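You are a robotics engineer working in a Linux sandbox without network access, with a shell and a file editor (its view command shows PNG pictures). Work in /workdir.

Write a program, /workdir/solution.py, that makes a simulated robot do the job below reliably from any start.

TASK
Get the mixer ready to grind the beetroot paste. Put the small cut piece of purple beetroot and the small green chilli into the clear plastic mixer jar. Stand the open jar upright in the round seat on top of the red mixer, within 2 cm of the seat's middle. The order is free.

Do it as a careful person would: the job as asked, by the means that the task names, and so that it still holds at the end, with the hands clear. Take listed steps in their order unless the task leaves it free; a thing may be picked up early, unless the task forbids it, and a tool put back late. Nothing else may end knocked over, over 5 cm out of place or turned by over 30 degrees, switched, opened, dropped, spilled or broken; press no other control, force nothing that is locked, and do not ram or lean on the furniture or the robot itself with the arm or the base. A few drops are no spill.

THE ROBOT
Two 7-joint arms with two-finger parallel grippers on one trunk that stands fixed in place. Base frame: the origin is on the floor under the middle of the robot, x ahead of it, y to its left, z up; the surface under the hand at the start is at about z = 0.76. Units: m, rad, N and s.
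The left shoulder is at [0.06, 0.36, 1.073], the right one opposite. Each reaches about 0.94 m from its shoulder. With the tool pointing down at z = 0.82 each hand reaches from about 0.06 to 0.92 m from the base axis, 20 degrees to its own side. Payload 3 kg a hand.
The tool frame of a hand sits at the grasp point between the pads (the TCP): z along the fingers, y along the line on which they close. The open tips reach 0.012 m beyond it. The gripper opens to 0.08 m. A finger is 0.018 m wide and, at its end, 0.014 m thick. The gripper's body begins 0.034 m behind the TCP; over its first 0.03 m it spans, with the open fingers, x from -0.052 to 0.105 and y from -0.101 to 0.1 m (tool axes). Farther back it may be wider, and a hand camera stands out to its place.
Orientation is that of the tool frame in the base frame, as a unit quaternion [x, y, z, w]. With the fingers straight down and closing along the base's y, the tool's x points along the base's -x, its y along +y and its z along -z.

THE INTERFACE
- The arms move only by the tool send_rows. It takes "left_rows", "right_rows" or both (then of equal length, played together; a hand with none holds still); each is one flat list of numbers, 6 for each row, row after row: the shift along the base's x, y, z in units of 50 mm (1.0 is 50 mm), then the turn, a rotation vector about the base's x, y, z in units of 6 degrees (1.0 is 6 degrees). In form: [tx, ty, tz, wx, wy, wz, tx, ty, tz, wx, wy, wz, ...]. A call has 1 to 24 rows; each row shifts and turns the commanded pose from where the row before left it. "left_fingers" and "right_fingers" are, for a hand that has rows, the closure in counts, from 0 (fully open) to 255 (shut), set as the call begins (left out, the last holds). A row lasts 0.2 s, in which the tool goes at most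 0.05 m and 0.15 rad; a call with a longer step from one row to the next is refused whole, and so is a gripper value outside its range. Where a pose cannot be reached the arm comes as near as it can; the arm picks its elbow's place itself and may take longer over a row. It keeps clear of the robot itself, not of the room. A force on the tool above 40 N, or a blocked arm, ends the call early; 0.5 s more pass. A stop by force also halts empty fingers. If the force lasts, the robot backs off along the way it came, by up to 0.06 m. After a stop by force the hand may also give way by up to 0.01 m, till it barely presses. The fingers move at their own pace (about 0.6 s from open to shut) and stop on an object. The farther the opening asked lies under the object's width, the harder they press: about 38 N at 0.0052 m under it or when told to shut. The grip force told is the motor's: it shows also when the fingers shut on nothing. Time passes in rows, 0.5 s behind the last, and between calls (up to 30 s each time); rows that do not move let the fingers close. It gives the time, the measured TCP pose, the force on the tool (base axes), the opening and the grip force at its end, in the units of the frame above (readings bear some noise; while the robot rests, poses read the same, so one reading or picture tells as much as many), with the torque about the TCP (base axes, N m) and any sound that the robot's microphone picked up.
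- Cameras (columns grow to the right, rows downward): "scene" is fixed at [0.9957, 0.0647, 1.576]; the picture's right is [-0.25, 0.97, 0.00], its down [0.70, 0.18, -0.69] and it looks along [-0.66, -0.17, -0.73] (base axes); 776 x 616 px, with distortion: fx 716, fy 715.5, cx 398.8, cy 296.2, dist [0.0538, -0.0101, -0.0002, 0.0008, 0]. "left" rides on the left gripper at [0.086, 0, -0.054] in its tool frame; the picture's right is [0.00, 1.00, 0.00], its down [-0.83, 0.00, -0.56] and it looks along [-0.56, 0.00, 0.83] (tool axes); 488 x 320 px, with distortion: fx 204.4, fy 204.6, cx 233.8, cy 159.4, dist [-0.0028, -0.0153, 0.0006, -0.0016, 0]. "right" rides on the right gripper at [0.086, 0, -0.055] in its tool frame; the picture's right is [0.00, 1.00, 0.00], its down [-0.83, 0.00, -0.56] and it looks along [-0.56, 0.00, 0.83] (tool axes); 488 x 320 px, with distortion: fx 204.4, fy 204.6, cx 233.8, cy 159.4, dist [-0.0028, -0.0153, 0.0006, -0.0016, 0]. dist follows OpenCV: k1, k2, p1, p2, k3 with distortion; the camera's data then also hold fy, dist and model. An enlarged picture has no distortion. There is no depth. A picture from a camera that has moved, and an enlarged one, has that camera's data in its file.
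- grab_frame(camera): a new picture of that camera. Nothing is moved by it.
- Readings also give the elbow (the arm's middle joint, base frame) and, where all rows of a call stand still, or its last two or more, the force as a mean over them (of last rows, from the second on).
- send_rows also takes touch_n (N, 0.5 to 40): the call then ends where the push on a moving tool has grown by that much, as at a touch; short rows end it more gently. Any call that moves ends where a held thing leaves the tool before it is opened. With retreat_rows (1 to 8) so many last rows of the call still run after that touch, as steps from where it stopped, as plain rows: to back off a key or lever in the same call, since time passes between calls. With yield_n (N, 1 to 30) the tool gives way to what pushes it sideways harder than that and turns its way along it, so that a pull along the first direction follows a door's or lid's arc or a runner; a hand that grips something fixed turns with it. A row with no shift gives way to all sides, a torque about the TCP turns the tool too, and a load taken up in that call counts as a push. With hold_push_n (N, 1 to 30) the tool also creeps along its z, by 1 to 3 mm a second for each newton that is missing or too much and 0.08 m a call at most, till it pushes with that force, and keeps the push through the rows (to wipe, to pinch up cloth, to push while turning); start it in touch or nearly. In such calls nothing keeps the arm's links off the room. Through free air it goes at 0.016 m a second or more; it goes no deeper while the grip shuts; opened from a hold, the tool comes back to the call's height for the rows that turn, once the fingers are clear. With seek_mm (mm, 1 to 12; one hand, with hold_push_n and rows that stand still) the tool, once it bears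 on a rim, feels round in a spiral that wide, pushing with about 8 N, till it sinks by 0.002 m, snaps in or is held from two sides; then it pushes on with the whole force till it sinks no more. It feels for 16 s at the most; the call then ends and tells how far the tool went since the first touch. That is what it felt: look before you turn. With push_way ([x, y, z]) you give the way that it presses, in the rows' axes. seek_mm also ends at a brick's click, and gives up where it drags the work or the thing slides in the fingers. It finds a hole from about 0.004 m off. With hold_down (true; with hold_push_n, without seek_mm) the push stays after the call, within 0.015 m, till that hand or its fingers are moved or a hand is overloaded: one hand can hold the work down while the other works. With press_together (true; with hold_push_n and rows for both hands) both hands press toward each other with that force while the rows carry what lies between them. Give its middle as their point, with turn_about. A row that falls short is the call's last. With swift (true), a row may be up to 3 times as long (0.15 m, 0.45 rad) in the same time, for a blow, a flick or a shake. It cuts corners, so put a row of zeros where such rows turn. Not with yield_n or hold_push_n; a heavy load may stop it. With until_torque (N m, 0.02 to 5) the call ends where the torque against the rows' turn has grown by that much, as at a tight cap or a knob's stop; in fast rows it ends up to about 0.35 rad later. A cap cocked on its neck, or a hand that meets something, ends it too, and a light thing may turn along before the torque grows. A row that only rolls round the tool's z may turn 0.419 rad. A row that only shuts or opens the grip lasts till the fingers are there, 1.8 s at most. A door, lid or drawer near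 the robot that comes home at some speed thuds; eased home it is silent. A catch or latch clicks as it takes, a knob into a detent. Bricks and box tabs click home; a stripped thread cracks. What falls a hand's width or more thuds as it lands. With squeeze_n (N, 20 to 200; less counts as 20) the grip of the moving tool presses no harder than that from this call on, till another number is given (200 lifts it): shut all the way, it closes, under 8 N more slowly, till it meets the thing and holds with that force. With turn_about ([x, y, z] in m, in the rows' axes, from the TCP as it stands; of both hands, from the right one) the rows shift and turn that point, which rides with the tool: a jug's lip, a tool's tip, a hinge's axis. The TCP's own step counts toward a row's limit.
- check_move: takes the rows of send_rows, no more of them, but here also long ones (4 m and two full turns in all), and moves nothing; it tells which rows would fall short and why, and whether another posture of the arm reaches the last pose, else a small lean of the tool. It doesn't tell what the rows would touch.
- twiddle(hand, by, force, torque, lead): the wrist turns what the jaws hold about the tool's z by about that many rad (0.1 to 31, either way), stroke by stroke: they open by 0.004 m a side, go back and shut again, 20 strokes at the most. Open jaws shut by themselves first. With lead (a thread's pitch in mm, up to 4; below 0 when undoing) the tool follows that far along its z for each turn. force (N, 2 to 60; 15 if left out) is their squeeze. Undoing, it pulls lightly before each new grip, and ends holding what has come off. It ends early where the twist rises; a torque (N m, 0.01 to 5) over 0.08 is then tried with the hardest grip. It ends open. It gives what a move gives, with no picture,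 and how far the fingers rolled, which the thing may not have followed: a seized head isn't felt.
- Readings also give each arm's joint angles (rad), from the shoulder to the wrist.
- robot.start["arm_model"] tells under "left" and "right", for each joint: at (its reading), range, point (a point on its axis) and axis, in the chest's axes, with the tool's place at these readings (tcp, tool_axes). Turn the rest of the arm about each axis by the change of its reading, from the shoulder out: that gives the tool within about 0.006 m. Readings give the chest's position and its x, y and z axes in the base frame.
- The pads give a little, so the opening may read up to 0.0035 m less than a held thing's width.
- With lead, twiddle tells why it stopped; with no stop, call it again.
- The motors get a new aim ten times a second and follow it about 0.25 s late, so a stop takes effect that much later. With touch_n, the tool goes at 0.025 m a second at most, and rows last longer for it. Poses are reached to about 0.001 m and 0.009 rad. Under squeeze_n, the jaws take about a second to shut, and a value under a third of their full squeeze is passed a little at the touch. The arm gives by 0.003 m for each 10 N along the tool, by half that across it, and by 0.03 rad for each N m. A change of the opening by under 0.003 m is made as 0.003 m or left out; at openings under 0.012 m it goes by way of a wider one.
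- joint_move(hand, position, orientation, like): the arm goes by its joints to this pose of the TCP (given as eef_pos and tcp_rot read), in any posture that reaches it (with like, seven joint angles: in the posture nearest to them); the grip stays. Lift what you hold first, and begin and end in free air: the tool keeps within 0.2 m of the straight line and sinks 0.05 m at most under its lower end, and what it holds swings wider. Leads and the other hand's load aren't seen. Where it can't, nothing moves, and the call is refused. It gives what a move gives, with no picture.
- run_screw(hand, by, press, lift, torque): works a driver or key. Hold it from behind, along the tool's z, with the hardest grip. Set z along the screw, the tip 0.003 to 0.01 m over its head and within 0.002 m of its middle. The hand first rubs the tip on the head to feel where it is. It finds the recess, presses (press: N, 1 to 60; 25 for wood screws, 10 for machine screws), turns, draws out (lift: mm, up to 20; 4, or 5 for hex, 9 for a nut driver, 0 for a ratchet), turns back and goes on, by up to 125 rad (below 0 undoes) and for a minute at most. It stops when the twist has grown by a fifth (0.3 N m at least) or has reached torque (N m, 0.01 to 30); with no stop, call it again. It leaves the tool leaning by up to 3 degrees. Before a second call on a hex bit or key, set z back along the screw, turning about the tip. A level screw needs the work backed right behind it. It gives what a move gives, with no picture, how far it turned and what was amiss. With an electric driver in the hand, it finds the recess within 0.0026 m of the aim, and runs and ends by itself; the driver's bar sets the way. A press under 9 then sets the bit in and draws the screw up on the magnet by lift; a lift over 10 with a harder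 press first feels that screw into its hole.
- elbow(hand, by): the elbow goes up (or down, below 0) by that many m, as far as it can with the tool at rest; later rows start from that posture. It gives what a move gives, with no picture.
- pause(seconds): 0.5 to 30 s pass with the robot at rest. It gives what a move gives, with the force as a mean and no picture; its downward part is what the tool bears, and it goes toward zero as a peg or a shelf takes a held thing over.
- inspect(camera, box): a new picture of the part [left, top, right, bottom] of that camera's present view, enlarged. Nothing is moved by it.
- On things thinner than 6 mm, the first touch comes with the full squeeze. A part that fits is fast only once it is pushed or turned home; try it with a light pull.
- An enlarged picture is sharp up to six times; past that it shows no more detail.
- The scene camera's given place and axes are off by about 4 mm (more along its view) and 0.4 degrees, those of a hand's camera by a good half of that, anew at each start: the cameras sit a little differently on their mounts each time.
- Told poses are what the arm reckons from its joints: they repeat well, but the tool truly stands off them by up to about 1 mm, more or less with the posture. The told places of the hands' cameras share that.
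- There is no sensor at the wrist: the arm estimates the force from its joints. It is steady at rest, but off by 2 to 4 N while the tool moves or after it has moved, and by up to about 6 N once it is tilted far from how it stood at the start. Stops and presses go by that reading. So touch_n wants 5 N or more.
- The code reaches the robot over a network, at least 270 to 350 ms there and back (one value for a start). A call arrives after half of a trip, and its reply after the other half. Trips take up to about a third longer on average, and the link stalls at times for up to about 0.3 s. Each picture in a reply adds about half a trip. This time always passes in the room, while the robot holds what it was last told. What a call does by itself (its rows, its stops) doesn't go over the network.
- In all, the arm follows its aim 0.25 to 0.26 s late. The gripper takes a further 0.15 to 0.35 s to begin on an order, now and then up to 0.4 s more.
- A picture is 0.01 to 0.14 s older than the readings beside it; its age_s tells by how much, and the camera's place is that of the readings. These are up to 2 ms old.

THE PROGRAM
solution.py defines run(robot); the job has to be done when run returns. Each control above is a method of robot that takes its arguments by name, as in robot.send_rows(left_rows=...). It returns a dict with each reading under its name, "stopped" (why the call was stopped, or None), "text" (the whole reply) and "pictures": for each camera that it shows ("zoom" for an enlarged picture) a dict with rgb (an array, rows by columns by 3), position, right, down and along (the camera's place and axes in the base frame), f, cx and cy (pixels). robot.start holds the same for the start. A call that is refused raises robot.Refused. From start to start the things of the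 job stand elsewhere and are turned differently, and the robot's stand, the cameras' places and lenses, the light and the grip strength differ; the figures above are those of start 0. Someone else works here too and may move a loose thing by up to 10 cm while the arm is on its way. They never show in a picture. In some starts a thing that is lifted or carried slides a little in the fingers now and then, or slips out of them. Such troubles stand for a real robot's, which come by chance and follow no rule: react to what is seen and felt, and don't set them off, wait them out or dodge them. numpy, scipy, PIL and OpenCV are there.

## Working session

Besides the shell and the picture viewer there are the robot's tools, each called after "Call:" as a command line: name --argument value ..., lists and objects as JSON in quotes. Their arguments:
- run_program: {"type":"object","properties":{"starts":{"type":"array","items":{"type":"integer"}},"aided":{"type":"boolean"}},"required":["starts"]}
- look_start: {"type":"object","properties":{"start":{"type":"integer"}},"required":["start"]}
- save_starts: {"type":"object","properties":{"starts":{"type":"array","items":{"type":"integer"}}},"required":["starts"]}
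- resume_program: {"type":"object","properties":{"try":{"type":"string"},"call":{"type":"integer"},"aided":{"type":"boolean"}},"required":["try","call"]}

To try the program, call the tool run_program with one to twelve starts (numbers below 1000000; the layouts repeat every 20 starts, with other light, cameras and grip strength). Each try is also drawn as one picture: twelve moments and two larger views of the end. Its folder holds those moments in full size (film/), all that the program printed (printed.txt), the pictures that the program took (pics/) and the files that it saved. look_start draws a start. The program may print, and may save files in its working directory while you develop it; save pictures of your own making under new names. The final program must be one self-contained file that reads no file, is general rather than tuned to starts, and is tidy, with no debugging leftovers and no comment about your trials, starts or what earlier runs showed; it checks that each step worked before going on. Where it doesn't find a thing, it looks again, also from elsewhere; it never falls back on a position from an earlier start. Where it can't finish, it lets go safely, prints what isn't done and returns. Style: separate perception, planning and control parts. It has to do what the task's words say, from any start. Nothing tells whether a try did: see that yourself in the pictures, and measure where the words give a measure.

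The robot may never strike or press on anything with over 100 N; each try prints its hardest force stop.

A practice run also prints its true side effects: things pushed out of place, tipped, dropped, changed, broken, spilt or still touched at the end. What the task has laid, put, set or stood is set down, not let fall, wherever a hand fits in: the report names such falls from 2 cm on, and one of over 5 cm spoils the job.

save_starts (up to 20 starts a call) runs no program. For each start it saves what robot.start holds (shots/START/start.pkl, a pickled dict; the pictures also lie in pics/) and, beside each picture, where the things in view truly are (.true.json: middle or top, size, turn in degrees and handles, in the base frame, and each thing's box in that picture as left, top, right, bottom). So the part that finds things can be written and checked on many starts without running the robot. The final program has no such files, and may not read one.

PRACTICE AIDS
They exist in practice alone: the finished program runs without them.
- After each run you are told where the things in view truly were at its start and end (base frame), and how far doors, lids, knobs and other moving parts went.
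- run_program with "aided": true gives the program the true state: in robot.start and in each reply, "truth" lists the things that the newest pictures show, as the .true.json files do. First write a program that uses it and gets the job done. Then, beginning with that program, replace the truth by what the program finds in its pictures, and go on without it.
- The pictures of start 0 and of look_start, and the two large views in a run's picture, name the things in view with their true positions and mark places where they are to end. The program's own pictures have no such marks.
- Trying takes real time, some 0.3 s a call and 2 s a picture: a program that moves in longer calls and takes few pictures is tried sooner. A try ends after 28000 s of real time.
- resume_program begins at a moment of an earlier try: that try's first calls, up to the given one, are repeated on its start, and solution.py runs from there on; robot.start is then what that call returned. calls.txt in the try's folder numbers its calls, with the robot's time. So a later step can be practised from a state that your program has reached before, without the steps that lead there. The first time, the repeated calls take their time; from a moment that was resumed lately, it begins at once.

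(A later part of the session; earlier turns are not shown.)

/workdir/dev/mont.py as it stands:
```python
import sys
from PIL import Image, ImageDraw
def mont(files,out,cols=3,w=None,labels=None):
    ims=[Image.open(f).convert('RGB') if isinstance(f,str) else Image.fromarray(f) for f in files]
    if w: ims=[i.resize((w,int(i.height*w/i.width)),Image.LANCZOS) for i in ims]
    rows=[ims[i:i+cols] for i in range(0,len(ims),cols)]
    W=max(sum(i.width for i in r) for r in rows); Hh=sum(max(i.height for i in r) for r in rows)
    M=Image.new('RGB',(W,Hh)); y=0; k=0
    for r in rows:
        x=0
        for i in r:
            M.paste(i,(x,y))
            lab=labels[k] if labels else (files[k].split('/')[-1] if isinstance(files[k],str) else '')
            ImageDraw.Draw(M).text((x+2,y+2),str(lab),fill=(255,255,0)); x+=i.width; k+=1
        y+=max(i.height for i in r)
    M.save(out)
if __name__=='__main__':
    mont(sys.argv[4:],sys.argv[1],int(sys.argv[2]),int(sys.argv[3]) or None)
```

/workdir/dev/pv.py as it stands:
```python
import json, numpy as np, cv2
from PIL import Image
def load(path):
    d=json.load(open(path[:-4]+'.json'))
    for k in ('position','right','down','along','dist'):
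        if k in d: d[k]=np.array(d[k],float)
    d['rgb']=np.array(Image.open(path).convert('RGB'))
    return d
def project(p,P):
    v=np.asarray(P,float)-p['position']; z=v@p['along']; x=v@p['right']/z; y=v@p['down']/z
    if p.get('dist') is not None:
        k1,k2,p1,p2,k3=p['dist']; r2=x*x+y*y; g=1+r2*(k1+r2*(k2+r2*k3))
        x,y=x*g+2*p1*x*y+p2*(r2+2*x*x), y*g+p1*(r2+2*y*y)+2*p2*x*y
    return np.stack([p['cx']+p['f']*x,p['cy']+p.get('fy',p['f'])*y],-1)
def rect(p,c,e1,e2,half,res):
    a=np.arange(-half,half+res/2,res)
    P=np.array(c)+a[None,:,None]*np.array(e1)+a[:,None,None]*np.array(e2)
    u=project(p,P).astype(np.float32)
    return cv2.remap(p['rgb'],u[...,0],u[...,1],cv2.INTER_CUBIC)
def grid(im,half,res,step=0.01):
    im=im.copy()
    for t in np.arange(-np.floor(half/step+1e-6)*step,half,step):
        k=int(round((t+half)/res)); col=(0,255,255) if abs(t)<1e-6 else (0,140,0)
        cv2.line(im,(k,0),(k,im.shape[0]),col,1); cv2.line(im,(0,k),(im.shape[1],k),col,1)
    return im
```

```bash
cd /workdir && grep -n "seat check" runs/006_start13/log.txt; awk 'NR>=85' runs/006_start13/log.txt | cut -c1-200 | sed -n 1,110p
```

```text
231:seat check [-0.4119  0.3333 -0.15  ]
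282:seat check [-0.4219  0.3451 -0.1425]
314:seat check [-0.4219  0.3453 -0.1424]
  #83 grab_frame left _search/examine/look 
  #84 t143 l [0.3336, 0.0219, 0.9291] o0.0312 F[0.3, -0.4, 1.3] examine/travel/move  
  #85 grab_frame left _search/examine/look 
  #86 grab_frame left load/_look_into_jar/look 
  #87 t145 l [0.3339, 0.0215, 1.0402] o0.0312 F[-0.5, -1.9, -0.6] examine/travel/move  
  #88 t148 l [0.6125, 0.1177, 1.0391] o0.0312 F[-0.8, -1.8, 0.4] examine/travel/move  
  #89 t149 l [0.6106, 0.1165, 1.0003] o0.0312 F[-0.2, -2.1, 0.2] examine/travel/move  
  #90 grab_frame left _search/examine/look 
  #91 t153 l [0.5602, 0.1103, 0.9904] o0.0312 F[0.2, -0.6, 0.1] _search/examine/move  
  #92 grab_frame left _search/examine/look 
  #93 grab_frame scene food/_search/_guesses 
  #94 grab_frame left _search/_guesses/look 
  #95 t156 l [0.5603, 0.1105, 1.0403] o0.0312 F[-1.9, -1.7, 0.7] examine/travel/move  
  #96 t158 l [0.6123, 0.1165, 1.0402] o0.0312 F[-0.4, -2.0, 0.4] examine/travel/move  
  #97 t160 l [0.6113, 0.1159, 0.9998] o0.0312 F[-0.5, -0.5, 2.2] examine/travel/move  
  #98 grab_frame left _search/examine/look 
  #99 t163 l [0.5609, 0.1102, 0.9901] o0.0312 F[-1.9, -1.6, -0.5] _search/examine/move  
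  #100 grab_frame left _search/examine/look 
  #101 t165 l [0.5603, 0.1101, 1.0396] o0.0312 F[-0.6, 0.0, 1.5] _guesses/travel/move  
  #102 t168 l [0.3604, 0.0498, 1.1001] o0.0312 F[-0.7, 0.4, 0.1] _guesses/travel/move  
  #103 grab_frame scene food/_search/_guesses 
  #104 grab_frame left _search/_guesses/look 
  #105 t171 l [0.5508, 0.0502, 1.1001] o0.0312 F[-0.7, -1.5, 1.0] _guesses/travel/move  
  #106 grab_frame scene food/_search/_guesses 
  #107 grab_frame left _search/_guesses/look 
  #108 t176 l [0.6196, 0.1501, 1.1003] o0.0312 F[-1.5, -1.4, 0.0] _guesses/travel/move  
  #109 grab_frame scene food/_search/_guesses 
  #110 grab_frame left _search/_guesses/look 
  #111 t182 l [0.4, 0.2495, 1.1] o0.0312 F[-1.2, -1.8, 1.7] _guesses/travel/move  
  #112 grab_frame scene food/_search/_guesses 
  #113 grab_frame left _search/_guesses/look 
  #114 t187 l [0.8055, 0.4139, 1.0393] o0.0312 F[-2.4, -0.6, 1.8] examine/travel/move  
  #115 t188 l [0.8055, 0.4138, 1.0005] o0.0312 F[-1.0, 0.0, 0.5] examine/travel/move  
  #116 grab_frame left _search/examine/look 
  #117 t190 l [0.8054, 0.4137, 1.0408] o0.0312 F[-0.3, -0.4, -0.2] _guesses/travel/move  
  #118 t194 l [0.6436, 0.1953, 1.0719] o0.0312 F[0.1, 0.1, 1.5] _guesses/travel/move  
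  #119 t197 l [0.4998, 0.0006, 1.0995] o0.0312 F[-1.0, 0.2, 1.1] _guesses/travel/move  
  #120 grab_frame scene food/_search/_guesses 
  #121 grab_frame left _search/_guesses/look 
  #122 t201 l [0.4572, 0.2232, 1.1218] o0.0312 F[-1.8, -0.6, 1.8] _guesses/travel/move  
  #123 t204 l [0.4204, 0.4201, 1.14] o0.0312 F[-0.9, -1.5, 0.9] _guesses/travel/move  
  #124 grab_frame scene food/_search/_guesses 
  #125 grab_frame left _search/_guesses/look 
  #126 t210 l [0.8443, 0.3289, 1.0443] o0.0312 F[-1.8, -0.3, 2.4] examine/travel/move  
green chilli: the left hand cannot reach [0.86 0.32 1.04]
  #127 t214 l [0.3341, 0.0209, 1.0401] o0.0312 F[-1.0, -1.6, 0.4] examine/travel/move  
  #128 grab_frame left _search/examine/look 
  #129 t217 l [0.3349, 0.0216, 0.9296] o0.0312 F[-1.7, -2.9, 0.7] examine/travel/move  
  #130 grab_frame left _search/examine/look 
  #131 grab_frame left load/_look_into_jar/look 
  #132 t219 l [0.3347, 0.0214, 1.04] o0.0312 F[-0.8, -1.8, 0.4] examine/travel/move  
  #133 t222 l [0.6115, 0.1174, 1.0394] o0.0312 F[-0.6, -2.2, 1.2] examine/travel/move  
  #134 t224 l [0.6111, 0.1175, 1.0005] o0.0312 F[-1.3, -0.9, 1.3] examine/travel/move  
  #135 grab_frame left _search/examine/look 
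  #136 t227 l [0.5607, 0.1098, 0.9897] o0.0312 F[-0.2, -0.9, 0.8] _search/examine/move  
  #137 grab_frame left _search/examine/look 
  #138 grab_frame scene food/_search/_guesses 
  #139 grab_frame left _search/_guesses/look 
  #140 t230 l [0.5606, 0.1113, 1.0398] o0.0312 F[-0.9, -0.4, -0.8] examine/travel/move  
  #141 t232 l [0.6116, 0.1159, 1.0403] o0.0312 F[-1.5, -0.6, -0.3] examine/travel/move  
  #142 t233 l [0.6115, 0.1162, 1.0001] o0.0312 F[0.3, -1.4, 0.4] examine/travel/move  
  #143 grab_frame left _search/examine/look 
  #144 t237 l [0.5606, 0.1113, 0.9896] o0.0312 F[-0.5, -1.2, 1.3] _search/examine/move  
  #145 grab_frame left _search/examine/look 
  #146 t238 l [0.5606, 0.1114, 1.0399] o0.0312 F[-0.7, -1.2, 0.2] _guesses/travel/move  
  #147 t241 l [0.3602, 0.0497, 1.1005] o0.0312 F[-0.3, -2.5, 0.7] _guesses/travel/move  
  #148 grab_frame scene food/_search/_guesses 
  #149 grab_frame left _search/_guesses/look 
  #150 t244 l [0.5504, 0.0495, 1.0992] o0.0312 F[-1.9, -1.8, 1.3] _guesses/travel/move  
  #151 grab_frame scene food/_search/_guesses 
  #152 grab_frame left _search/_guesses/look 
  #153 t250 l [0.6195, 0.1504, 1.1009] o0.0312 F[-1.5, -2.0, 1.6] _guesses/travel/move  
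  #154 grab_frame scene food/_search/_guesses 
  #155 grab_frame left _search/_guesses/look 
  #156 t256 l [0.4007, 0.2497, 1.0993] o0.0312 F[0.3, -1.4, 0.0] _guesses/travel/move  
  #157 grab_frame scene food/_search/_guesses 
  #158 grab_frame left _search/_guesses/look 
  #159 t261 l [0.8046, 0.4117, 1.0399] o0.0312 F[-0.9, -1.5, 0.6] examine/travel/move  
  #160 t262 l [0.8057, 0.412, 0.9998] o0.0312 F[-0.2, -1.7, 0.6] examine/travel/move  
  #161 grab_frame left _search/examine/look 
  #162 t264 l [0.8055, 0.4115, 1.0399] o0.0312 F[-0.1, -0.4, 0.3] _guesses/travel/move  
  #163 t267 l [0.6441, 0.1941, 1.0715] o0.0312 F[0.9, -0.6, -0.7] _guesses/travel/move  
  #164 t270 l [0.5005, 0.0007, 1.1006] o0.0312 F[-1.2, -2.4, 0.7] _guesses/travel/move  
  #165 grab_frame scene food/_search/_guesses 
  #166 grab_frame left _search/_guesses/look 
  #167 t275 l [0.4576, 0.2217, 1.1209] o0.0312 F[-0.4, -0.3, 1.5] _guesses/travel/move  
  #168 t278 l [0.4204, 0.42, 1.139] o0.0312 F[-0.6, -2.7, 0.3] _guesses/travel/move  
  #169 grab_frame scene food/_search/_guesses 
  #170 grab_frame left _search/_guesses/look 
  #171 t284 l [0.8444, 0.3333, 1.043] o0.0312 F[-1.9, -3.0, -0.3] examine/travel/move  
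green chilli: the left hand cannot reach [0.86 0.33 1.04]
  #172 t289 l [0.3343, 0.0221, 1.0406] o0.0312 F[0.5, -2.5, 0.5] examine/travel/move  
  #173 grab_frame left _search/examine/look 
  #174 t291 l [0.3351, 0.0212, 0.9284] o0.0312 F[-0.5, -1.4, 1.6] examine/travel/move  
  #175 grab_frame left _search/examine/look 
  #176 grab_frame left load/_look_into_jar/look 
  #177 t293 l [0.3353, 0.0211, 1.0405] o0.0312 F[-1.3, -1.4, 1.3] examine/travel/move  
  #178 t296 l [0.611, 0.1173, 1.0394] o0.0312 F[1.1, -0.9, -0.5] examine/travel/move  
  #179 t298 l [0.6111, 0.1183, 0.9999] o0.0312 F[-2.9, -1.9, 1.4] examine/travel/move  
  #180 grab_frame left _search/examine/look 
  #181 t301 l [0.5603, 0.1092, 0.9905] o0.0312 F[-1.2, 0.0, 2.4] _search/examine/move  
  #182 grab_frame left _search/examine/look 
  #183 grab_frame scene food/_search/_guesses 
  #184 grab_frame left _search/_guesses/look 
  #185 t304 l [0.5605, 0.1099, 1.0398] o0.0312 F[-1.9, -0.9, 0.5] examine/travel/move  
  #186 t306 l [0.6121, 0.1158, 1.0395] o0.0312 F[-0.7, -1.2, -0.8] examine/travel/move  
  #187 t308 l [0.6112, 0.1168, 1.0002] o0.0312 F[-1.2, -2.3, -0.5] examine/travel/move  
  #188 grab_frame left _search/examine/look 
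  #189 t311 l [0.5606, 0.1097, 0.9895] o0.0312 F[-0.5, -0.5, 1.7] _search/examine/move  
  #190 grab_frame left _search/examine/look 
```

```bash
cd /workdir && sed -n 220,345p runs/006_start13/log.txt | cut -c1-190
```

```text
green chilli: the left hand cannot reach [0.86 0.33 1.04]
  #216 t361 l [0.4197, 0.4192, 1.141] o0.0312 F[1.3, -1.3, 0.5] park/travel/move  
  #217 t365 r [0.3353, 0.0222, 1.0397] o0.0801 F[-0.7, -1.2, -1.1] examine/travel/move  
  #218 grab_frame right _search/examine/look 
  #219 t367 r [0.3351, 0.0201, 0.9287] o0.0801 F[-0.3, -0.5, 2.4] examine/travel/move  
  #220 grab_frame right _search/examine/look 
  #221 t372 r [0.3356, 0.0204, 0.9285] o0.0801 F[1.0, 0.1, -0.5] examine/_calibrate/move  
  #222 grab_frame right examine/_calibrate/look 
  #223 t378 r [0.3361, 0.0201, 0.9289] o0.0801 F[0.4, 1.2, 0.3] examine/_calibrate/move  
  #224 grab_frame right examine/_calibrate/look 
  #225 grab_frame right mount/_look_into_jar/look 
seat check [-0.4119  0.3333 -0.15  ]
  #226 t380 r [0.3355, 0.0199, 1.04] o0.0801 F[1.0, 1.0, -1.2] examine/travel/move  
  #227 t385 r [0.7484, -0.311, 1.04] o0.0801 F[-1.2, 1.3, -0.7] examine/travel/move  
  #228 grab_frame right _search/examine/look 
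  #229 t390 r [0.3352, 0.0231, 1.0398] o0.0801 F[-0.3, 0.8, -0.5] examine/travel/move  
  #230 grab_frame right _search/examine/look 
  #231 t392 r [0.3353, 0.0219, 0.9284] o0.0801 F[0.6, -0.6, 0.3] examine/travel/move  
  #232 grab_frame right _search/examine/look 
  #233 grab_frame right _pick_jar/_hover_over_jar/look 
  #234 t395 r [0.3357, 0.0224, 0.8638] o0.0801 F[0.3, 1.4, 1.0] _pick_jar/_hover_over_jar/move  
  #235 grab_frame right _pick_jar/_hover_over_jar/look 
  #236 t398 r [0.3361, 0.0222, 0.8205] o0.0801 F[0.1, 0.6, 0.7] mount/_pick_jar/lower  
  #237 t400 r [0.336, 0.0222, 0.8206] o0.0748 F[0.0, 0.7, 0.6] mount/_pick_jar/grip  
  #238 t401 r [0.336, 0.0222, 0.8206] o0.0748 F[0.1, 0.7, 0.6] mount/_pick_jar/grip  
  #239 t404 r [0.3364, 0.0219, 1.0178] o0.0748 F[1.2, 0.4, -1.8] _set_into_seat/travel/move  
  #240 t408 r [0.5466, -0.1483, 1.0176] o0.0748 F[0.4, 1.8, -0.6] _set_into_seat/travel/move  
  #241 t412 r [0.7563, -0.318, 1.018] o0.0748 F[-0.7, 1.2, -2.4] _set_into_seat/travel/move  
  #242 grab_frame right _set_into_seat/_line_up_over_seat/look 
lineup (array([0.0005, 0.0004, 0.0489]), 0.76) (array([-0.0004,  0.0006,  0.    ]), 0.69)
  #243 t416 r [0.7566, -0.3177, 0.9856] o0.0748 F[-0.7, 0.6, -0.7] mount/_set_into_seat/lower  
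  #244 t419 r [0.7563, -0.3188, 0.9762] o0.0748 F[-1.5, -0.7, 3.6] mount/_set_into_seat/lower stopped in row 9 (right hand): the force on the tool changed by as much as was asked; the  
touch 0.012
mixer jar: it does not sink into the seat; lining it up again
  #245 t421 r [0.7559, -0.3181, 1.0157] o0.0748 F[-0.3, 1.0, -2.1] mount/_set_into_seat/move  
  #246 grab_frame right _set_into_seat/_line_up_over_seat/look 
lineup (array([0.0001, 0.0005, 0.0491]), 0.74) (array([ 0.0025, -0.0056,  0.    ]), 0.75)
  #247 t423 r [0.7588, -0.3235, 1.0065] o0.0748 F[-0.3, 0.1, -0.5] _set_into_seat/_line_up_over_seat/move  
  #248 grab_frame right _set_into_seat/_line_up_over_seat/look 
lineup (array([0.0006, 0.0003, 0.049 ]), 0.73) (array([-0.0001,  0.    ,  0.    ]), 0.69)
  #249 t426 r [0.7592, -0.3239, 0.9871] o0.0748 F[0.3, 0.0, 1.1] mount/_set_into_seat/lower stopped in row 12 (right hand): the force on the tool changed by as much as was asked; the 
touch 0.0229
mixer jar: it does not sink into the seat; lining it up again
  #250 t428 r [0.7585, -0.3237, 1.0179] o0.0748 F[1.7, 0.7, -2.0] mount/_set_into_seat/move  
  #251 grab_frame right _set_into_seat/_line_up_over_seat/look 
lineup (array([0.0002, 0.0001, 0.0484]), 0.74) (array([-0.0002,  0.    ,  0.    ]), 0.76)
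  #252 t433 r [0.7586, -0.3239, 0.9877] o0.0748 F[-0.3, -1.2, 0.1] mount/_set_into_seat/lower  
  #253 t435 r [0.7585, -0.324, 0.9858] o0.0748 F[-0.6, 0.3, 0.2] mount/_set_into_seat/lower stopped in row 5 (right hand): the force on the tool changed by as much as was asked; the  
touch 0.0221
mixer jar: it does not sink into the seat; lining it up again
  #254 t436 r [0.7587, -0.3237, 1.018] o0.0748 F[1.0, 0.9, -2.3] mount/_set_into_seat/move  
mixer jar: it does not go into the seat
  #255 t438 r [0.7587, -0.3236, 1.0398] o0.0748 F[-0.2, 0.4, -3.5] put_back/travel/move  
  #256 t441 r [0.5467, -0.1504, 1.0395] o0.0748 F[0.8, -0.4, -2.2] put_back/travel/move  
  #257 t445 r [0.3358, 0.0225, 1.0404] o0.0748 F[0.9, 0.6, -1.5] put_back/travel/move  
  #258 t448 r [0.3358, 0.0219, 0.8599] o0.0748 F[0.1, 0.8, -0.3] put_back/travel/move  
  #259 t452 r [0.3363, 0.0218, 0.8206] o0.0748 F[-0.1, 0.4, 1.6] free_hands/put_back/lower stopped in row 15 (right hand): the force on the tool changed by as much as was asked; the 
  #260 t453 r [0.3363, 0.0218, 0.8206] o0.0801 F[-0.1, 0.5, 1.4] free_hands/put_back/set_opening  
  #261 t456 r [0.3356, 0.0218, 1.04] o0.0801 F[-0.1, 0.1, 0.2] free_hands/rise/move  
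  #262 t457 r [0.3353, 0.0231, 0.9287] o0.0801 F[1.5, 0.1, -0.2] examine/travel/move  
  #263 grab_frame right _search/examine/look 
  #264 grab_frame right mount/_look_into_jar/look 
seat check [-0.4219  0.3451 -0.1425]
  #265 t460 r [0.3359, 0.0226, 1.0395] o0.0801 F[0.1, 0.2, -0.6] examine/travel/move  
  #266 t465 r [0.7582, -0.3235, 1.0392] o0.0801 F[-0.5, 0.5, -0.4] examine/travel/move  
  #267 grab_frame right _search/examine/look 
  #268 grab_frame scene collar/_search/_guesses 
  #269 grab_frame right _search/_guesses/look 
  #270 t468 r [0.7491, -0.316, 1.0402] o0.0801 F[-0.3, 1.3, 0.1] examine/travel/move  
  #271 grab_frame right _search/examine/look 
  #272 t473 r [0.3598, -0.0505, 1.1003] o0.0801 F[0.0, -1.0, 1.1] _guesses/travel/move  
  #273 grab_frame scene collar/_search/_guesses 
  #274 grab_frame right _search/_guesses/look 
  #275 t477 r [0.551, -0.0499, 1.0997] o0.0801 F[0.0, -0.3, 0.2] _guesses/travel/move  
  #276 grab_frame scene collar/_search/_guesses 
  #277 grab_frame right _search/_guesses/look 
  #278 t484 r [0.6196, -0.15, 1.0998] o0.0801 F[0.5, 2.0, -0.2] _guesses/travel/move  
  #279 grab_frame scene collar/_search/_guesses 
  #280 grab_frame right _search/_guesses/look 
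  #281 t490 r [0.3999, -0.2498, 1.0992] o0.0801 F[0.8, 1.8, -0.4] _guesses/travel/move  
  #282 grab_frame scene collar/_search/_guesses 
  #283 grab_frame right _search/_guesses/look 
  #284 t498 r [0.4997, 0.0002, 1.0993] o0.0801 F[-0.9, -1.1, -0.8] _guesses/travel/move  
  #285 grab_frame scene collar/_search/_guesses 
  #286 grab_frame right _search/_guesses/look 
  #287 t505 r [0.4202, -0.4194, 1.14] o0.0801 F[0.4, 0.8, -0.7] _guesses/travel/move  
  #288 grab_frame scene collar/_search/_guesses 
  #289 grab_frame right _search/_guesses/look 
mixer jar: the mixer was not found
  #290 t512 r [0.3358, 0.0223, 1.0398] o0.0801 F[0.5, 0.4, 1.1] examine/travel/move  
  #291 grab_frame right _search/examine/look 
  #292 t514 r [0.336, 0.0218, 0.9291] o0.0801 F[0.0, -0.8, 1.1] examine/travel/move  
  #293 grab_frame right _search/examine/look 
  #294 grab_frame right mount/_look_into_jar/look 
seat check [-0.4219  0.3453 -0.1424]
  #295 t516 r [0.3364, 0.0217, 1.0401] o0.0801 F[1.3, 1.0, -0.5] examine/travel/move  
  #296 t521 r [0.7586, -0.3235, 1.0396] o0.0801 F[-0.3, 0.2, -0.7] examine/travel/move  
  #297 grab_frame right _search/examine/look 
  #298 grab_frame scene collar/_search/_guesses 
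  #299 grab_frame right _search/_guesses/look 
  #300 t525 r [0.749, -0.3162, 1.0397] o0.0801 F[0.1, 1.2, -0.9] examine/travel/move  
  #301 grab_frame right _search/examine/look 
  #302 t530 r [0.3361, 0.0225, 1.04] o0.0801 F[-0.2, 0.2, 0.0] examine/travel/move  
  #303 grab_frame right _search/examine/look 
  #304 t532 r [0.3356, 0.022, 0.9288] o0.0801 F[0.8, 0.8, 0.7] examine/travel/move  
  #305 grab_frame right _search/examine/look 
  #306 grab_frame right _pick_jar/_hover_over_jar/look 
  #307 t535 r [0.3367, 0.0217, 0.8638] o0.0801 F[0.2, 0.5, 1.0] _pick_jar/_hover_over_jar/move  
  #308 grab_frame right _pick_jar/_hover_over_jar/look 
  #309 t538 r [0.3363, 0.0224, 0.8196] o0.0801 F[0.5, -0.1, -0.3] mount/_pick_jar/lower  
  #310 t540 r [0.3363, 0.0223, 0.8194] o0.0748 F[0.1, -0.1, 0.4] mount/_pick_jar/grip  
  #311 t541 r [0.3363, 0.0223, 0.8194] o0.0748 F[0.1, 0.0, 0.5] mount/_pick_jar/grip  
  #312 t544 r [0.3357, 0.0223, 0.9564] o0.0 F[1.2, -1.9, -0.7] _set_into_seat/travel/move stopped in row 7 (right hand): the held thing left the tool; the commanded pose is now the 
mixer jar: the load slipped out of the fingers
  #313 t545 r [0.3356, 0.0222, 1.0405] o0.0 F[1.1, -0.1, -1.4] free_hands/rise/move  
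  #314 t547 r [0.3356, 0.0222, 1.0404] o0.0801 F[1.0, -0.2, -1.2] _run_code/mount/set_opening  
  #315 t549 r [0.3351, 0.0222, 0.9283] o0.0801 F[0.2, 0.7, 0.2] examine/travel/move  
  #316 grab_frame right _search/examine/look 
  #317 grab_frame scene jar/_search/_guesses 
  #318 grab_frame right _search/_guesses/look 
  #319 t552 r [0.3353, 0.0224, 1.0395] o0.0801 F[1.2, -0.4, -0.7] _guesses/travel/move  
  #320 t554 r [0.3608, -0.0497, 1.1008] o0.0801 F[-0.4, 1.5, -0.5] _guesses/travel/move  
  #321 grab_frame scene jar/_search/_guesses 
  #322 grab_frame right _search/_guesses/look 
  #323 t558 r [0.5499, -0.0503, 1.1] o0.0801 F[0.1, 0.2, 0.8] _guesses/travel/move  
  #324 grab_frame scene jar/_search/_guesses 
```

View /workdir/runs/006_start13/film.png

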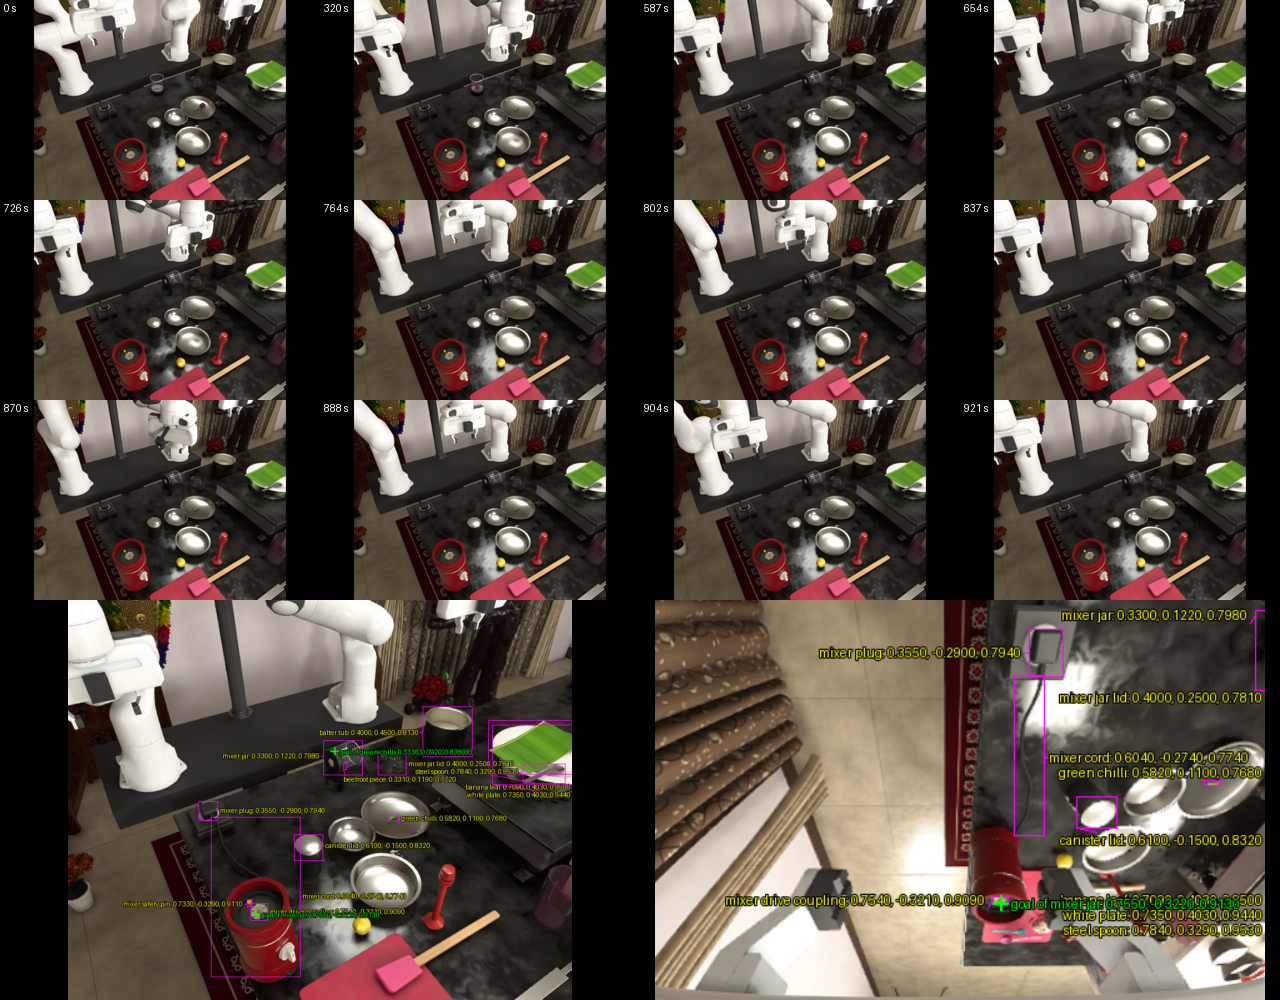

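```bash
cd /workdir && cat > dev/callpics.py <<'E'
import re,glob,os
def callpics(run):
    """list of (call no, camera, function chain, png path) for grab_frame calls in a run's log"""
    pics=sorted(p for p in glob.glob(run+'/pics/*.png') if not os.path.basename(p).startswith('000'))
    out=[]
    for l in open(run+'/log.txt'):
        m=re.match(r'  #(\d+) (grab_frame|inspect) (\w+) (\S+)',l)
        if m: out.append((int(m[1]),m[3],m[4]))
    return [(*o,p) for o,p in zip(out,pics)]
E
python3 - <<'E'
import sys; sys.path[:0]=['/workdir','/workdir/dev']
import os; os.chdir('/workdir')
from callpics import *
import pv, mont, numpy as np
T={11:(0.678,-0.303,0.93),13:(0.753,-0.317,0.932),17:(0.821,-0.331,0.93),19:(0.813,-0.276,0.93)}
sel=[]
for s,t in T.items():
    L=callpics(f'runs/006_start{s}'); print(s,len(L),len(glob.glob(f'runs/006_start{s}/pics/*.png')))
    k=0
    for c,cam,fn,p in L:
        if cam=='right':
            d=pv.load(p)
            if np.hypot(*(d['position'][:2]-np.array(t[:2])+[0.086,0]))<0.03 and k<2:
                print(s,c,fn,p,d['position']); sel.append((d,t,p)); k+=1
ims=[]
for d,t,p in sel:
    ims.append(d['rgb'])
mont.mont(ims,'out/m1.png',3,488,[p for _,_,p in sel])
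E
```

```text
11 79 82
11 145 _search/examine/look runs/006_start11/pics/169_right.png [ 0.5963 -0.3092  1.0938]
11 158 _set_into_seat/_line_up_over_seat/look runs/006_start11/pics/184_right.png [ 0.5943 -0.3032  1.0765]
13 278 281
13 228 _search/examine/look runs/006_start13/pics/253_right.png [ 0.6625 -0.3099  1.0938]
13 242 _set_into_seat/_line_up_over_seat/look runs/006_start13/pics/268_right.png [ 0.6704 -0.3176  1.0723]
17 121 124
17 204 _search/examine/look runs/006_start17/pics/228_right.png [ 0.725  -0.3361  1.0933]
17 219 _set_into_seat/_line_up_over_seat/look runs/006_start17/pics/244_right.png [ 0.7365 -0.3295  1.0771]
19 394 397
19 323 _search/examine/look runs/006_start19/pics/348_right.png [ 0.7292 -0.2819  1.0937]
19 325 _search/_guesses/look runs/006_start19/pics/350_right.png [ 0.7291 -0.2819  1.0938]
```

View /workdir/out/m1.png

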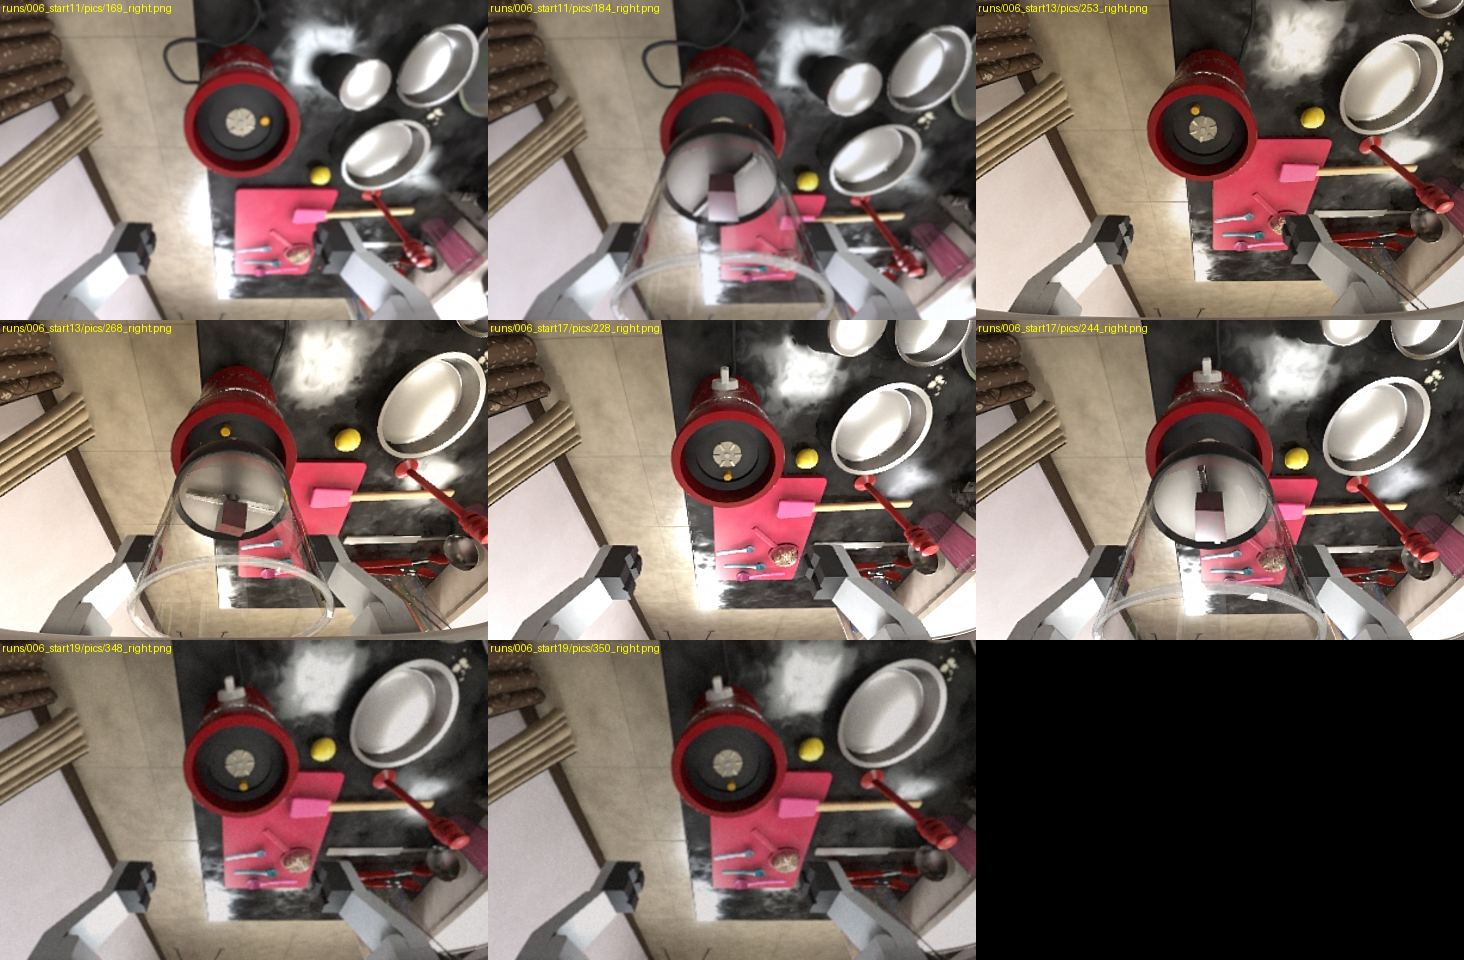

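```bash
cd /workdir && cat > dev/t6.py <<'E'
import sys; sys.path[:0]=['.','dev']
from solution import *
import pv, mont
from callpics import *
T={11:(0.678,-0.303,0.93),13:(0.753,-0.317,0.932),17:(0.821,-0.331,0.93),19:(0.813,-0.276,0.93)}
ims=[];labs=[]
for s,p in ((11,169),(13,253),(17,228),(19,348)):
    d=pv.load(f'runs/006_start{s}/pics/{p}_right.png')
    for dz in (0,-0.02):
        c=np.array(T[s])+[0,0,dz]
        im=pv.rect(d,c,(0,1,0),(1,0,0),0.06,0.00033)
        im=np.clip(im.astype(float)*1.6,0,255).astype(np.uint8).copy()
        k=im.shape[0]//2
        for r in (0.043,0.0505): cv2.circle(im,(k,k),int(r/0.00033),(0,255,255),1)
        cv2.circle(im,(k,k),2,(0,255,0),1)
        ims.append(im); labs.append(f'{s} dz{dz}')
mont.mont(ims,'out/m1.png',4,None,labs)
E
python3 dev/t6.py
```

```text
(no output)
```

View /workdir/out/m1.png

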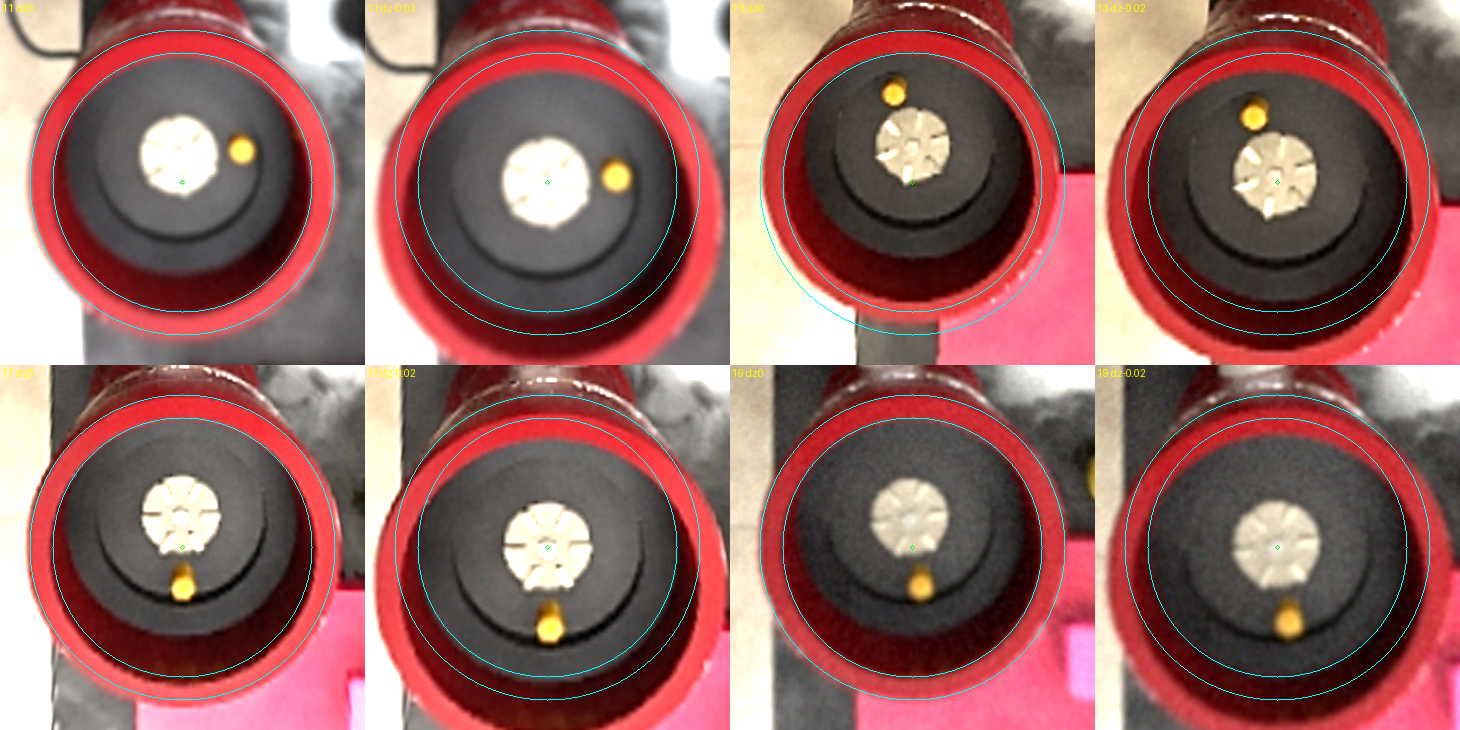

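```bash
cd /workdir && python3 - <<'E'
import json,glob
for s in range(20):
    T={}
    for c in ('scene','left','right'):
        for t in json.load(open(f'shots/{s}/pics/000_{c}.true.json'))['things']: T.setdefault(t['name'],t)
    o=[]
    for n in ('mini mixer','mixer seat','mixer jar','beetroot piece','green chilli','mixer drive coupling'):
        t=T.get(n)
        if t: o.append(f"{n.split()[-1]} {t.get('size')} z{(t.get('middle') or t.get('top'))[2]}")
    print(s,' | '.join(o))
print(T['mixer seat'],T.get('mini mixer'))
for s,p in ((11,169),(13,253),(17,228),(19,348)): print(json.load(open(f'runs/006_start{s}/pics/{p}_right.json')))
E
```

```text
Traceback (most recent call last):
  File "<stdin>", line 9, in <module>
TypeError: 'NoneType' object is not subscriptable
```

```bash
cd /workdir && python3 - <<'E'
import json,glob
for s in range(20):
    T={}
    for c in ('scene','left','right'):
        for t in json.load(open(f'shots/{s}/pics/000_{c}.true.json'))['things']: T.setdefault(t['name'],t)
    o=[]
    for n in ('mini mixer','mixer seat','mixer jar','beetroot piece','green chilli'):
        t=T.get(n)
        if t: o.append(f"{n.split()[-1]} {t.get('size')}")
    print(s,' | '.join(o))
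print(T['mixer seat'],T.get('mini mixer'))
for s,p in ((11,169),(13,253),(17,228),(19,348)): print(json.load(open(f'runs/006_start{s}/pics/{p}_right.json')))
E
```

```text
0 mixer [0.112, 0.112, 0.17] | seat [0.082, 0.082] | jar [0.076, 0.076, 0.085] | piece [0.026, 0.018, 0.016] | chilli [0.037, 0.01, 0.009]
1 mixer [0.112, 0.112, 0.17] | seat [0.082, 0.082] | jar [0.076, 0.076, 0.085] | piece [0.026, 0.018, 0.016] | chilli [0.037, 0.01, 0.009]
2 mixer [0.112, 0.112, 0.17] | seat [0.082, 0.082] | jar [0.076, 0.076, 0.085] | piece [0.026, 0.018, 0.016] | chilli [0.037, 0.01, 0.009]
3 mixer [0.112, 0.112, 0.17] | seat [0.082, 0.082] | jar [0.076, 0.076, 0.085] | piece [0.026, 0.018, 0.016] | chilli [0.037, 0.01, 0.009]
4 mixer [0.112, 0.112, 0.17] | seat [0.082, 0.082] | jar [0.076, 0.076, 0.085] | piece [0.026, 0.018, 0.016] | chilli [0.037, 0.01, 0.009]
5 mixer [0.112, 0.112, 0.17] | seat [0.082, 0.082] | jar [0.076, 0.076, 0.085] | piece [0.026, 0.018, 0.016] | chilli [0.037, 0.01, 0.009]
6 mixer [0.112, 0.112, 0.17] | seat [0.082, 0.082] | jar [0.076, 0.076, 0.085] | piece [0.026, 0.018, 0.016] | chilli [0.037, 0.01, 0.009]
7 mixer [0.112, 0.112, 0.17] | seat [0.082, 0.082] | jar [0.076, 0.076, 0.085] | piece [0.026, 0.018, 0.016] | chilli [0.037, 0.01, 0.009]
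8 mixer [0.112, 0.112, 0.17] | seat [0.082, 0.082] | jar [0.076, 0.076, 0.085] | piece [0.026, 0.018, 0.016] | chilli [0.037, 0.01, 0.009]
9 mixer [0.112, 0.112, 0.17] | seat [0.082, 0.082] | jar [0.076, 0.076, 0.085] | piece [0.026, 0.018, 0.016] | chilli [0.037, 0.01, 0.009]
10 mixer [0.112, 0.112, 0.17] | seat [0.082, 0.082] | jar [0.076, 0.076, 0.085] | piece [0.026, 0.018, 0.016] | chilli [0.037, 0.01, 0.009]
11 mixer [0.112, 0.112, 0.17] | seat [0.082, 0.082] | jar [0.076, 0.076, 0.085] | piece [0.026, 0.018, 0.016] | chilli [0.037, 0.01, 0.009]
12 mixer [0.112, 0.112, 0.17] | seat [0.082, 0.082] | jar [0.076, 0.076, 0.085] | piece [0.026, 0.018, 0.016] | chilli [0.037, 0.01, 0.009]
13 seat [0.082, 0.082] | jar [0.076, 0.076, 0.085] | piece [0.026, 0.018, 0.016] | chilli [0.037, 0.01, 0.009]
14 mixer [0.112, 0.112, 0.17] | seat [0.082, 0.082] | jar [0.076, 0.076, 0.085] | piece [0.026, 0.018, 0.016] | chilli [0.037, 0.01, 0.009]
15 mixer [0.112, 0.112, 0.17] | seat [0.082, 0.082] | jar [0.076, 0.076, 0.085] | piece [0.026, 0.018, 0.016] | chilli [0.037, 0.01, 0.009]
16 mixer [0.112, 0.112, 0.17] | seat [0.082, 0.082] | jar [0.076, 0.076, 0.085] | piece [0.026, 0.018, 0.016] | chilli [0.037, 0.01, 0.009]
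17 seat [0.082, 0.082] | jar [0.076, 0.076, 0.085] | piece [0.026, 0.018, 0.016] | chilli [0.037, 0.01, 0.009]
18 mixer [0.112, 0.112, 0.17] | seat [0.082, 0.082] | jar [0.076, 0.076, 0.085] | piece [0.026, 0.018, 0.016] | chilli [0.037, 0.01, 0.009]
19 mixer [0.112, 0.112, 0.17] | seat [0.082, 0.082] | jar [0.076, 0.076, 0.085] | piece [0.026, 0.018, 0.016] | chilli [0.037, 0.01, 0.009]
{'name': 'mixer seat', 'top': [0.813, -0.276, 0.91], 'size': [0.082, 0.082], 'yaw': 100.0} {'name': 'mini mixer', 'centre': [0.813, -0.276, 0.845], 'size': [0.112, 0.112, 0.17], 'yaw': 100.0, 'tilt': 0, 'foot_top_z': [0.76, 0.93], 'box': [223, 446, 331, 592]}
{'position': [0.5963, -0.3092, 1.0938], 'right': [-0.0069, 1.0, -0.0058], 'down': [0.8265, 0.009, 0.563], 'along': [0.563, -0.001, -0.8265], 'f': 204.4, 'cx': 233.8, 'cy': 159.4, 'fy': 204.6, 'dist': [-0.0028, -0.0153, 0.0006, -0.0016, 0], 'model': 'radial', 'age_s': 0.024}
{'position': [0.6625, -0.3099, 1.0938], 'right': [0.004, 1.0, -0.0026], 'down': [0.8262, -0.0018, 0.5634], 'along': [0.5634, -0.0044, -0.8262], 'f': 204.4, 'cx': 233.8, 'cy': 159.4, 'fy': 204.6, 'dist': [-0.0028, -0.0153, 0.0006, -0.0016, 0], 'model': 'radial', 'age_s': 0.023}
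{'position': [0.725, -0.3361, 1.0933], 'right': [0.0022, 1.0, 0.0026], 'down': [0.8238, -0.0034, 0.5669], 'along': [0.5669, 0.0009, -0.8238], 'f': 204.4, 'cx': 233.8, 'cy': 159.4, 'fy': 204.6, 'dist': [-0.0028, -0.0153, 0.0006, -0.0016, 0], 'model': 'radial', 'age_s': 0.036}
{'position': [0.7292, -0.2819, 1.0937], 'right': [-0.0027, 1.0, -0.0004], 'down': [0.8264, 0.0025, 0.5629], 'along': [0.5629, 0.0011, -0.8264], 'f': 204.4, 'cx': 233.8, 'cy': 159.4, 'fy': 204.6, 'dist': [-0.0028, -0.0153, 0.0006, -0.0016, 0], 'model': 'radial', 'age_s': 0.033}
```

```bash
cd /workdir && python3 - <<'E'
import pickle,numpy as np
for s in range(20):
    p=pickle.load(open(f'shots/{s}/start.pkl','rb'))['pictures']
    print(s,[(c,p[c]['f'],p[c]['cx'],p[c]['cy'],np.round(p[c]['dist'][:2],3).tolist()) for c in ('scene','left','right')])
E
python3 dev/mont.py out/m1.png 3 488 shots/{11,13,17,19,0,5}/pics/000_right.png
```

```text
0 [('scene', 716.0, 398.8, 296.2, [0.054, -0.01]), ('left', 204.4, 233.8, 159.4, [-0.003, -0.015]), ('right', 204.4, 233.8, 159.4, [-0.003, -0.015])]
1 [('scene', 736.4, 398.8, 296.2, [0.054, -0.01]), ('left', 204.4, 233.8, 159.4, [-0.003, -0.015]), ('right', 204.4, 233.8, 159.4, [-0.003, -0.015])]
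2 [('scene', 792.0, 398.8, 296.2, [0.054, -0.01]), ('left', 204.4, 233.8, 159.4, [-0.003, -0.015]), ('right', 204.4, 233.8, 159.4, [-0.003, -0.015])]
3 [('scene', 677.8, 398.8, 296.2, [0.054, -0.01]), ('left', 204.4, 233.8, 159.4, [-0.003, -0.015]), ('right', 204.4, 233.8, 159.4, [-0.003, -0.015])]
4 [('scene', 795.6, 398.8, 296.2, [0.054, -0.01]), ('left', 204.4, 233.8, 159.4, [-0.003, -0.015]), ('right', 204.4, 233.8, 159.4, [-0.003, -0.015])]
5 [('scene', 699.8, 398.8, 296.2, [0.054, -0.01]), ('left', 204.4, 233.8, 159.4, [-0.003, -0.015]), ('right', 204.4, 233.8, 159.4, [-0.003, -0.015])]
6 [('scene', 821.6, 398.8, 296.2, [0.054, -0.01]), ('left', 204.4, 233.8, 159.4, [-0.003, -0.015]), ('right', 204.4, 233.8, 159.4, [-0.003, -0.015])]
7 [('scene', 746.9, 398.8, 296.2, [0.054, -0.01]), ('left', 204.4, 233.8, 159.4, [-0.003, -0.015]), ('right', 204.4, 233.8, 159.4, [-0.003, -0.015])]
8 [('scene', 847.6, 398.8, 296.2, [0.054, -0.01]), ('left', 204.4, 233.8, 159.4, [-0.003, -0.015]), ('right', 204.4, 233.8, 159.4, [-0.003, -0.015])]
9 [('scene', 847.6, 398.8, 296.2, [0.054, -0.01]), ('left', 204.4, 233.8, 159.4, [-0.003, -0.015]), ('right', 204.4, 233.8, 159.4, [-0.003, -0.015])]
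10 [('scene', 612.3, 398.8, 296.2, [0.054, -0.01]), ('left', 204.4, 233.8, 159.4, [-0.003, -0.015]), ('right', 204.4, 233.8, 159.4, [-0.003, -0.015])]
11 [('scene', 770.2, 398.8, 296.2, [0.054, -0.01]), ('left', 204.4, 233.8, 159.4, [-0.003, -0.015]), ('right', 204.4, 233.8, 159.4, [-0.003, -0.015])]
12 [('scene', 707.5, 398.8, 296.2, [0.054, -0.01]), ('left', 204.4, 233.8, 159.4, [-0.003, -0.015]), ('right', 204.4, 233.8, 159.4, [-0.003, -0.015])]
13 [('scene', 634.6, 398.8, 296.2, [0.054, -0.01]), ('left', 204.4, 233.8, 159.4, [-0.003, -0.015]), ('right', 204.4, 233.8, 159.4, [-0.003, -0.015])]
14 [('scene', 684.4, 398.8, 296.2, [0.054, -0.01]), ('left', 204.4, 233.8, 159.4, [-0.003, -0.015]), ('right', 204.4, 233.8, 159.4, [-0.003, -0.015])]
15 [('scene', 659.8, 398.8, 296.2, [0.054, -0.01]), ('left', 204.4, 233.8, 159.4, [-0.003, -0.015]), ('right', 204.4, 233.8, 159.4, [-0.003, -0.015])]
16 [('scene', 662.4, 398.8, 296.2, [0.054, -0.01]), ('left', 204.4, 233.8, 159.4, [-0.003, -0.015]), ('right', 204.4, 233.8, 159.4, [-0.003, -0.015])]
17 [('scene', 721.1, 398.8, 296.2, [0.054, -0.01]), ('left', 204.4, 233.8, 159.4, [-0.003, -0.015]), ('right', 204.4, 233.8, 159.4, [-0.003, -0.015])]
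18 [('scene', 847.6, 398.8, 296.2, [0.054, -0.01]), ('left', 204.4, 233.8, 159.4, [-0.003, -0.015]), ('right', 204.4, 233.8, 159.4, [-0.003, -0.015])]
19 [('scene', 603.8, 398.8, 296.2, [0.054, -0.01]), ('left', 204.4, 233.8, 159.4, [-0.003, -0.015]), ('right', 204.4, 233.8, 159.4, [-0.003, -0.015])]
```

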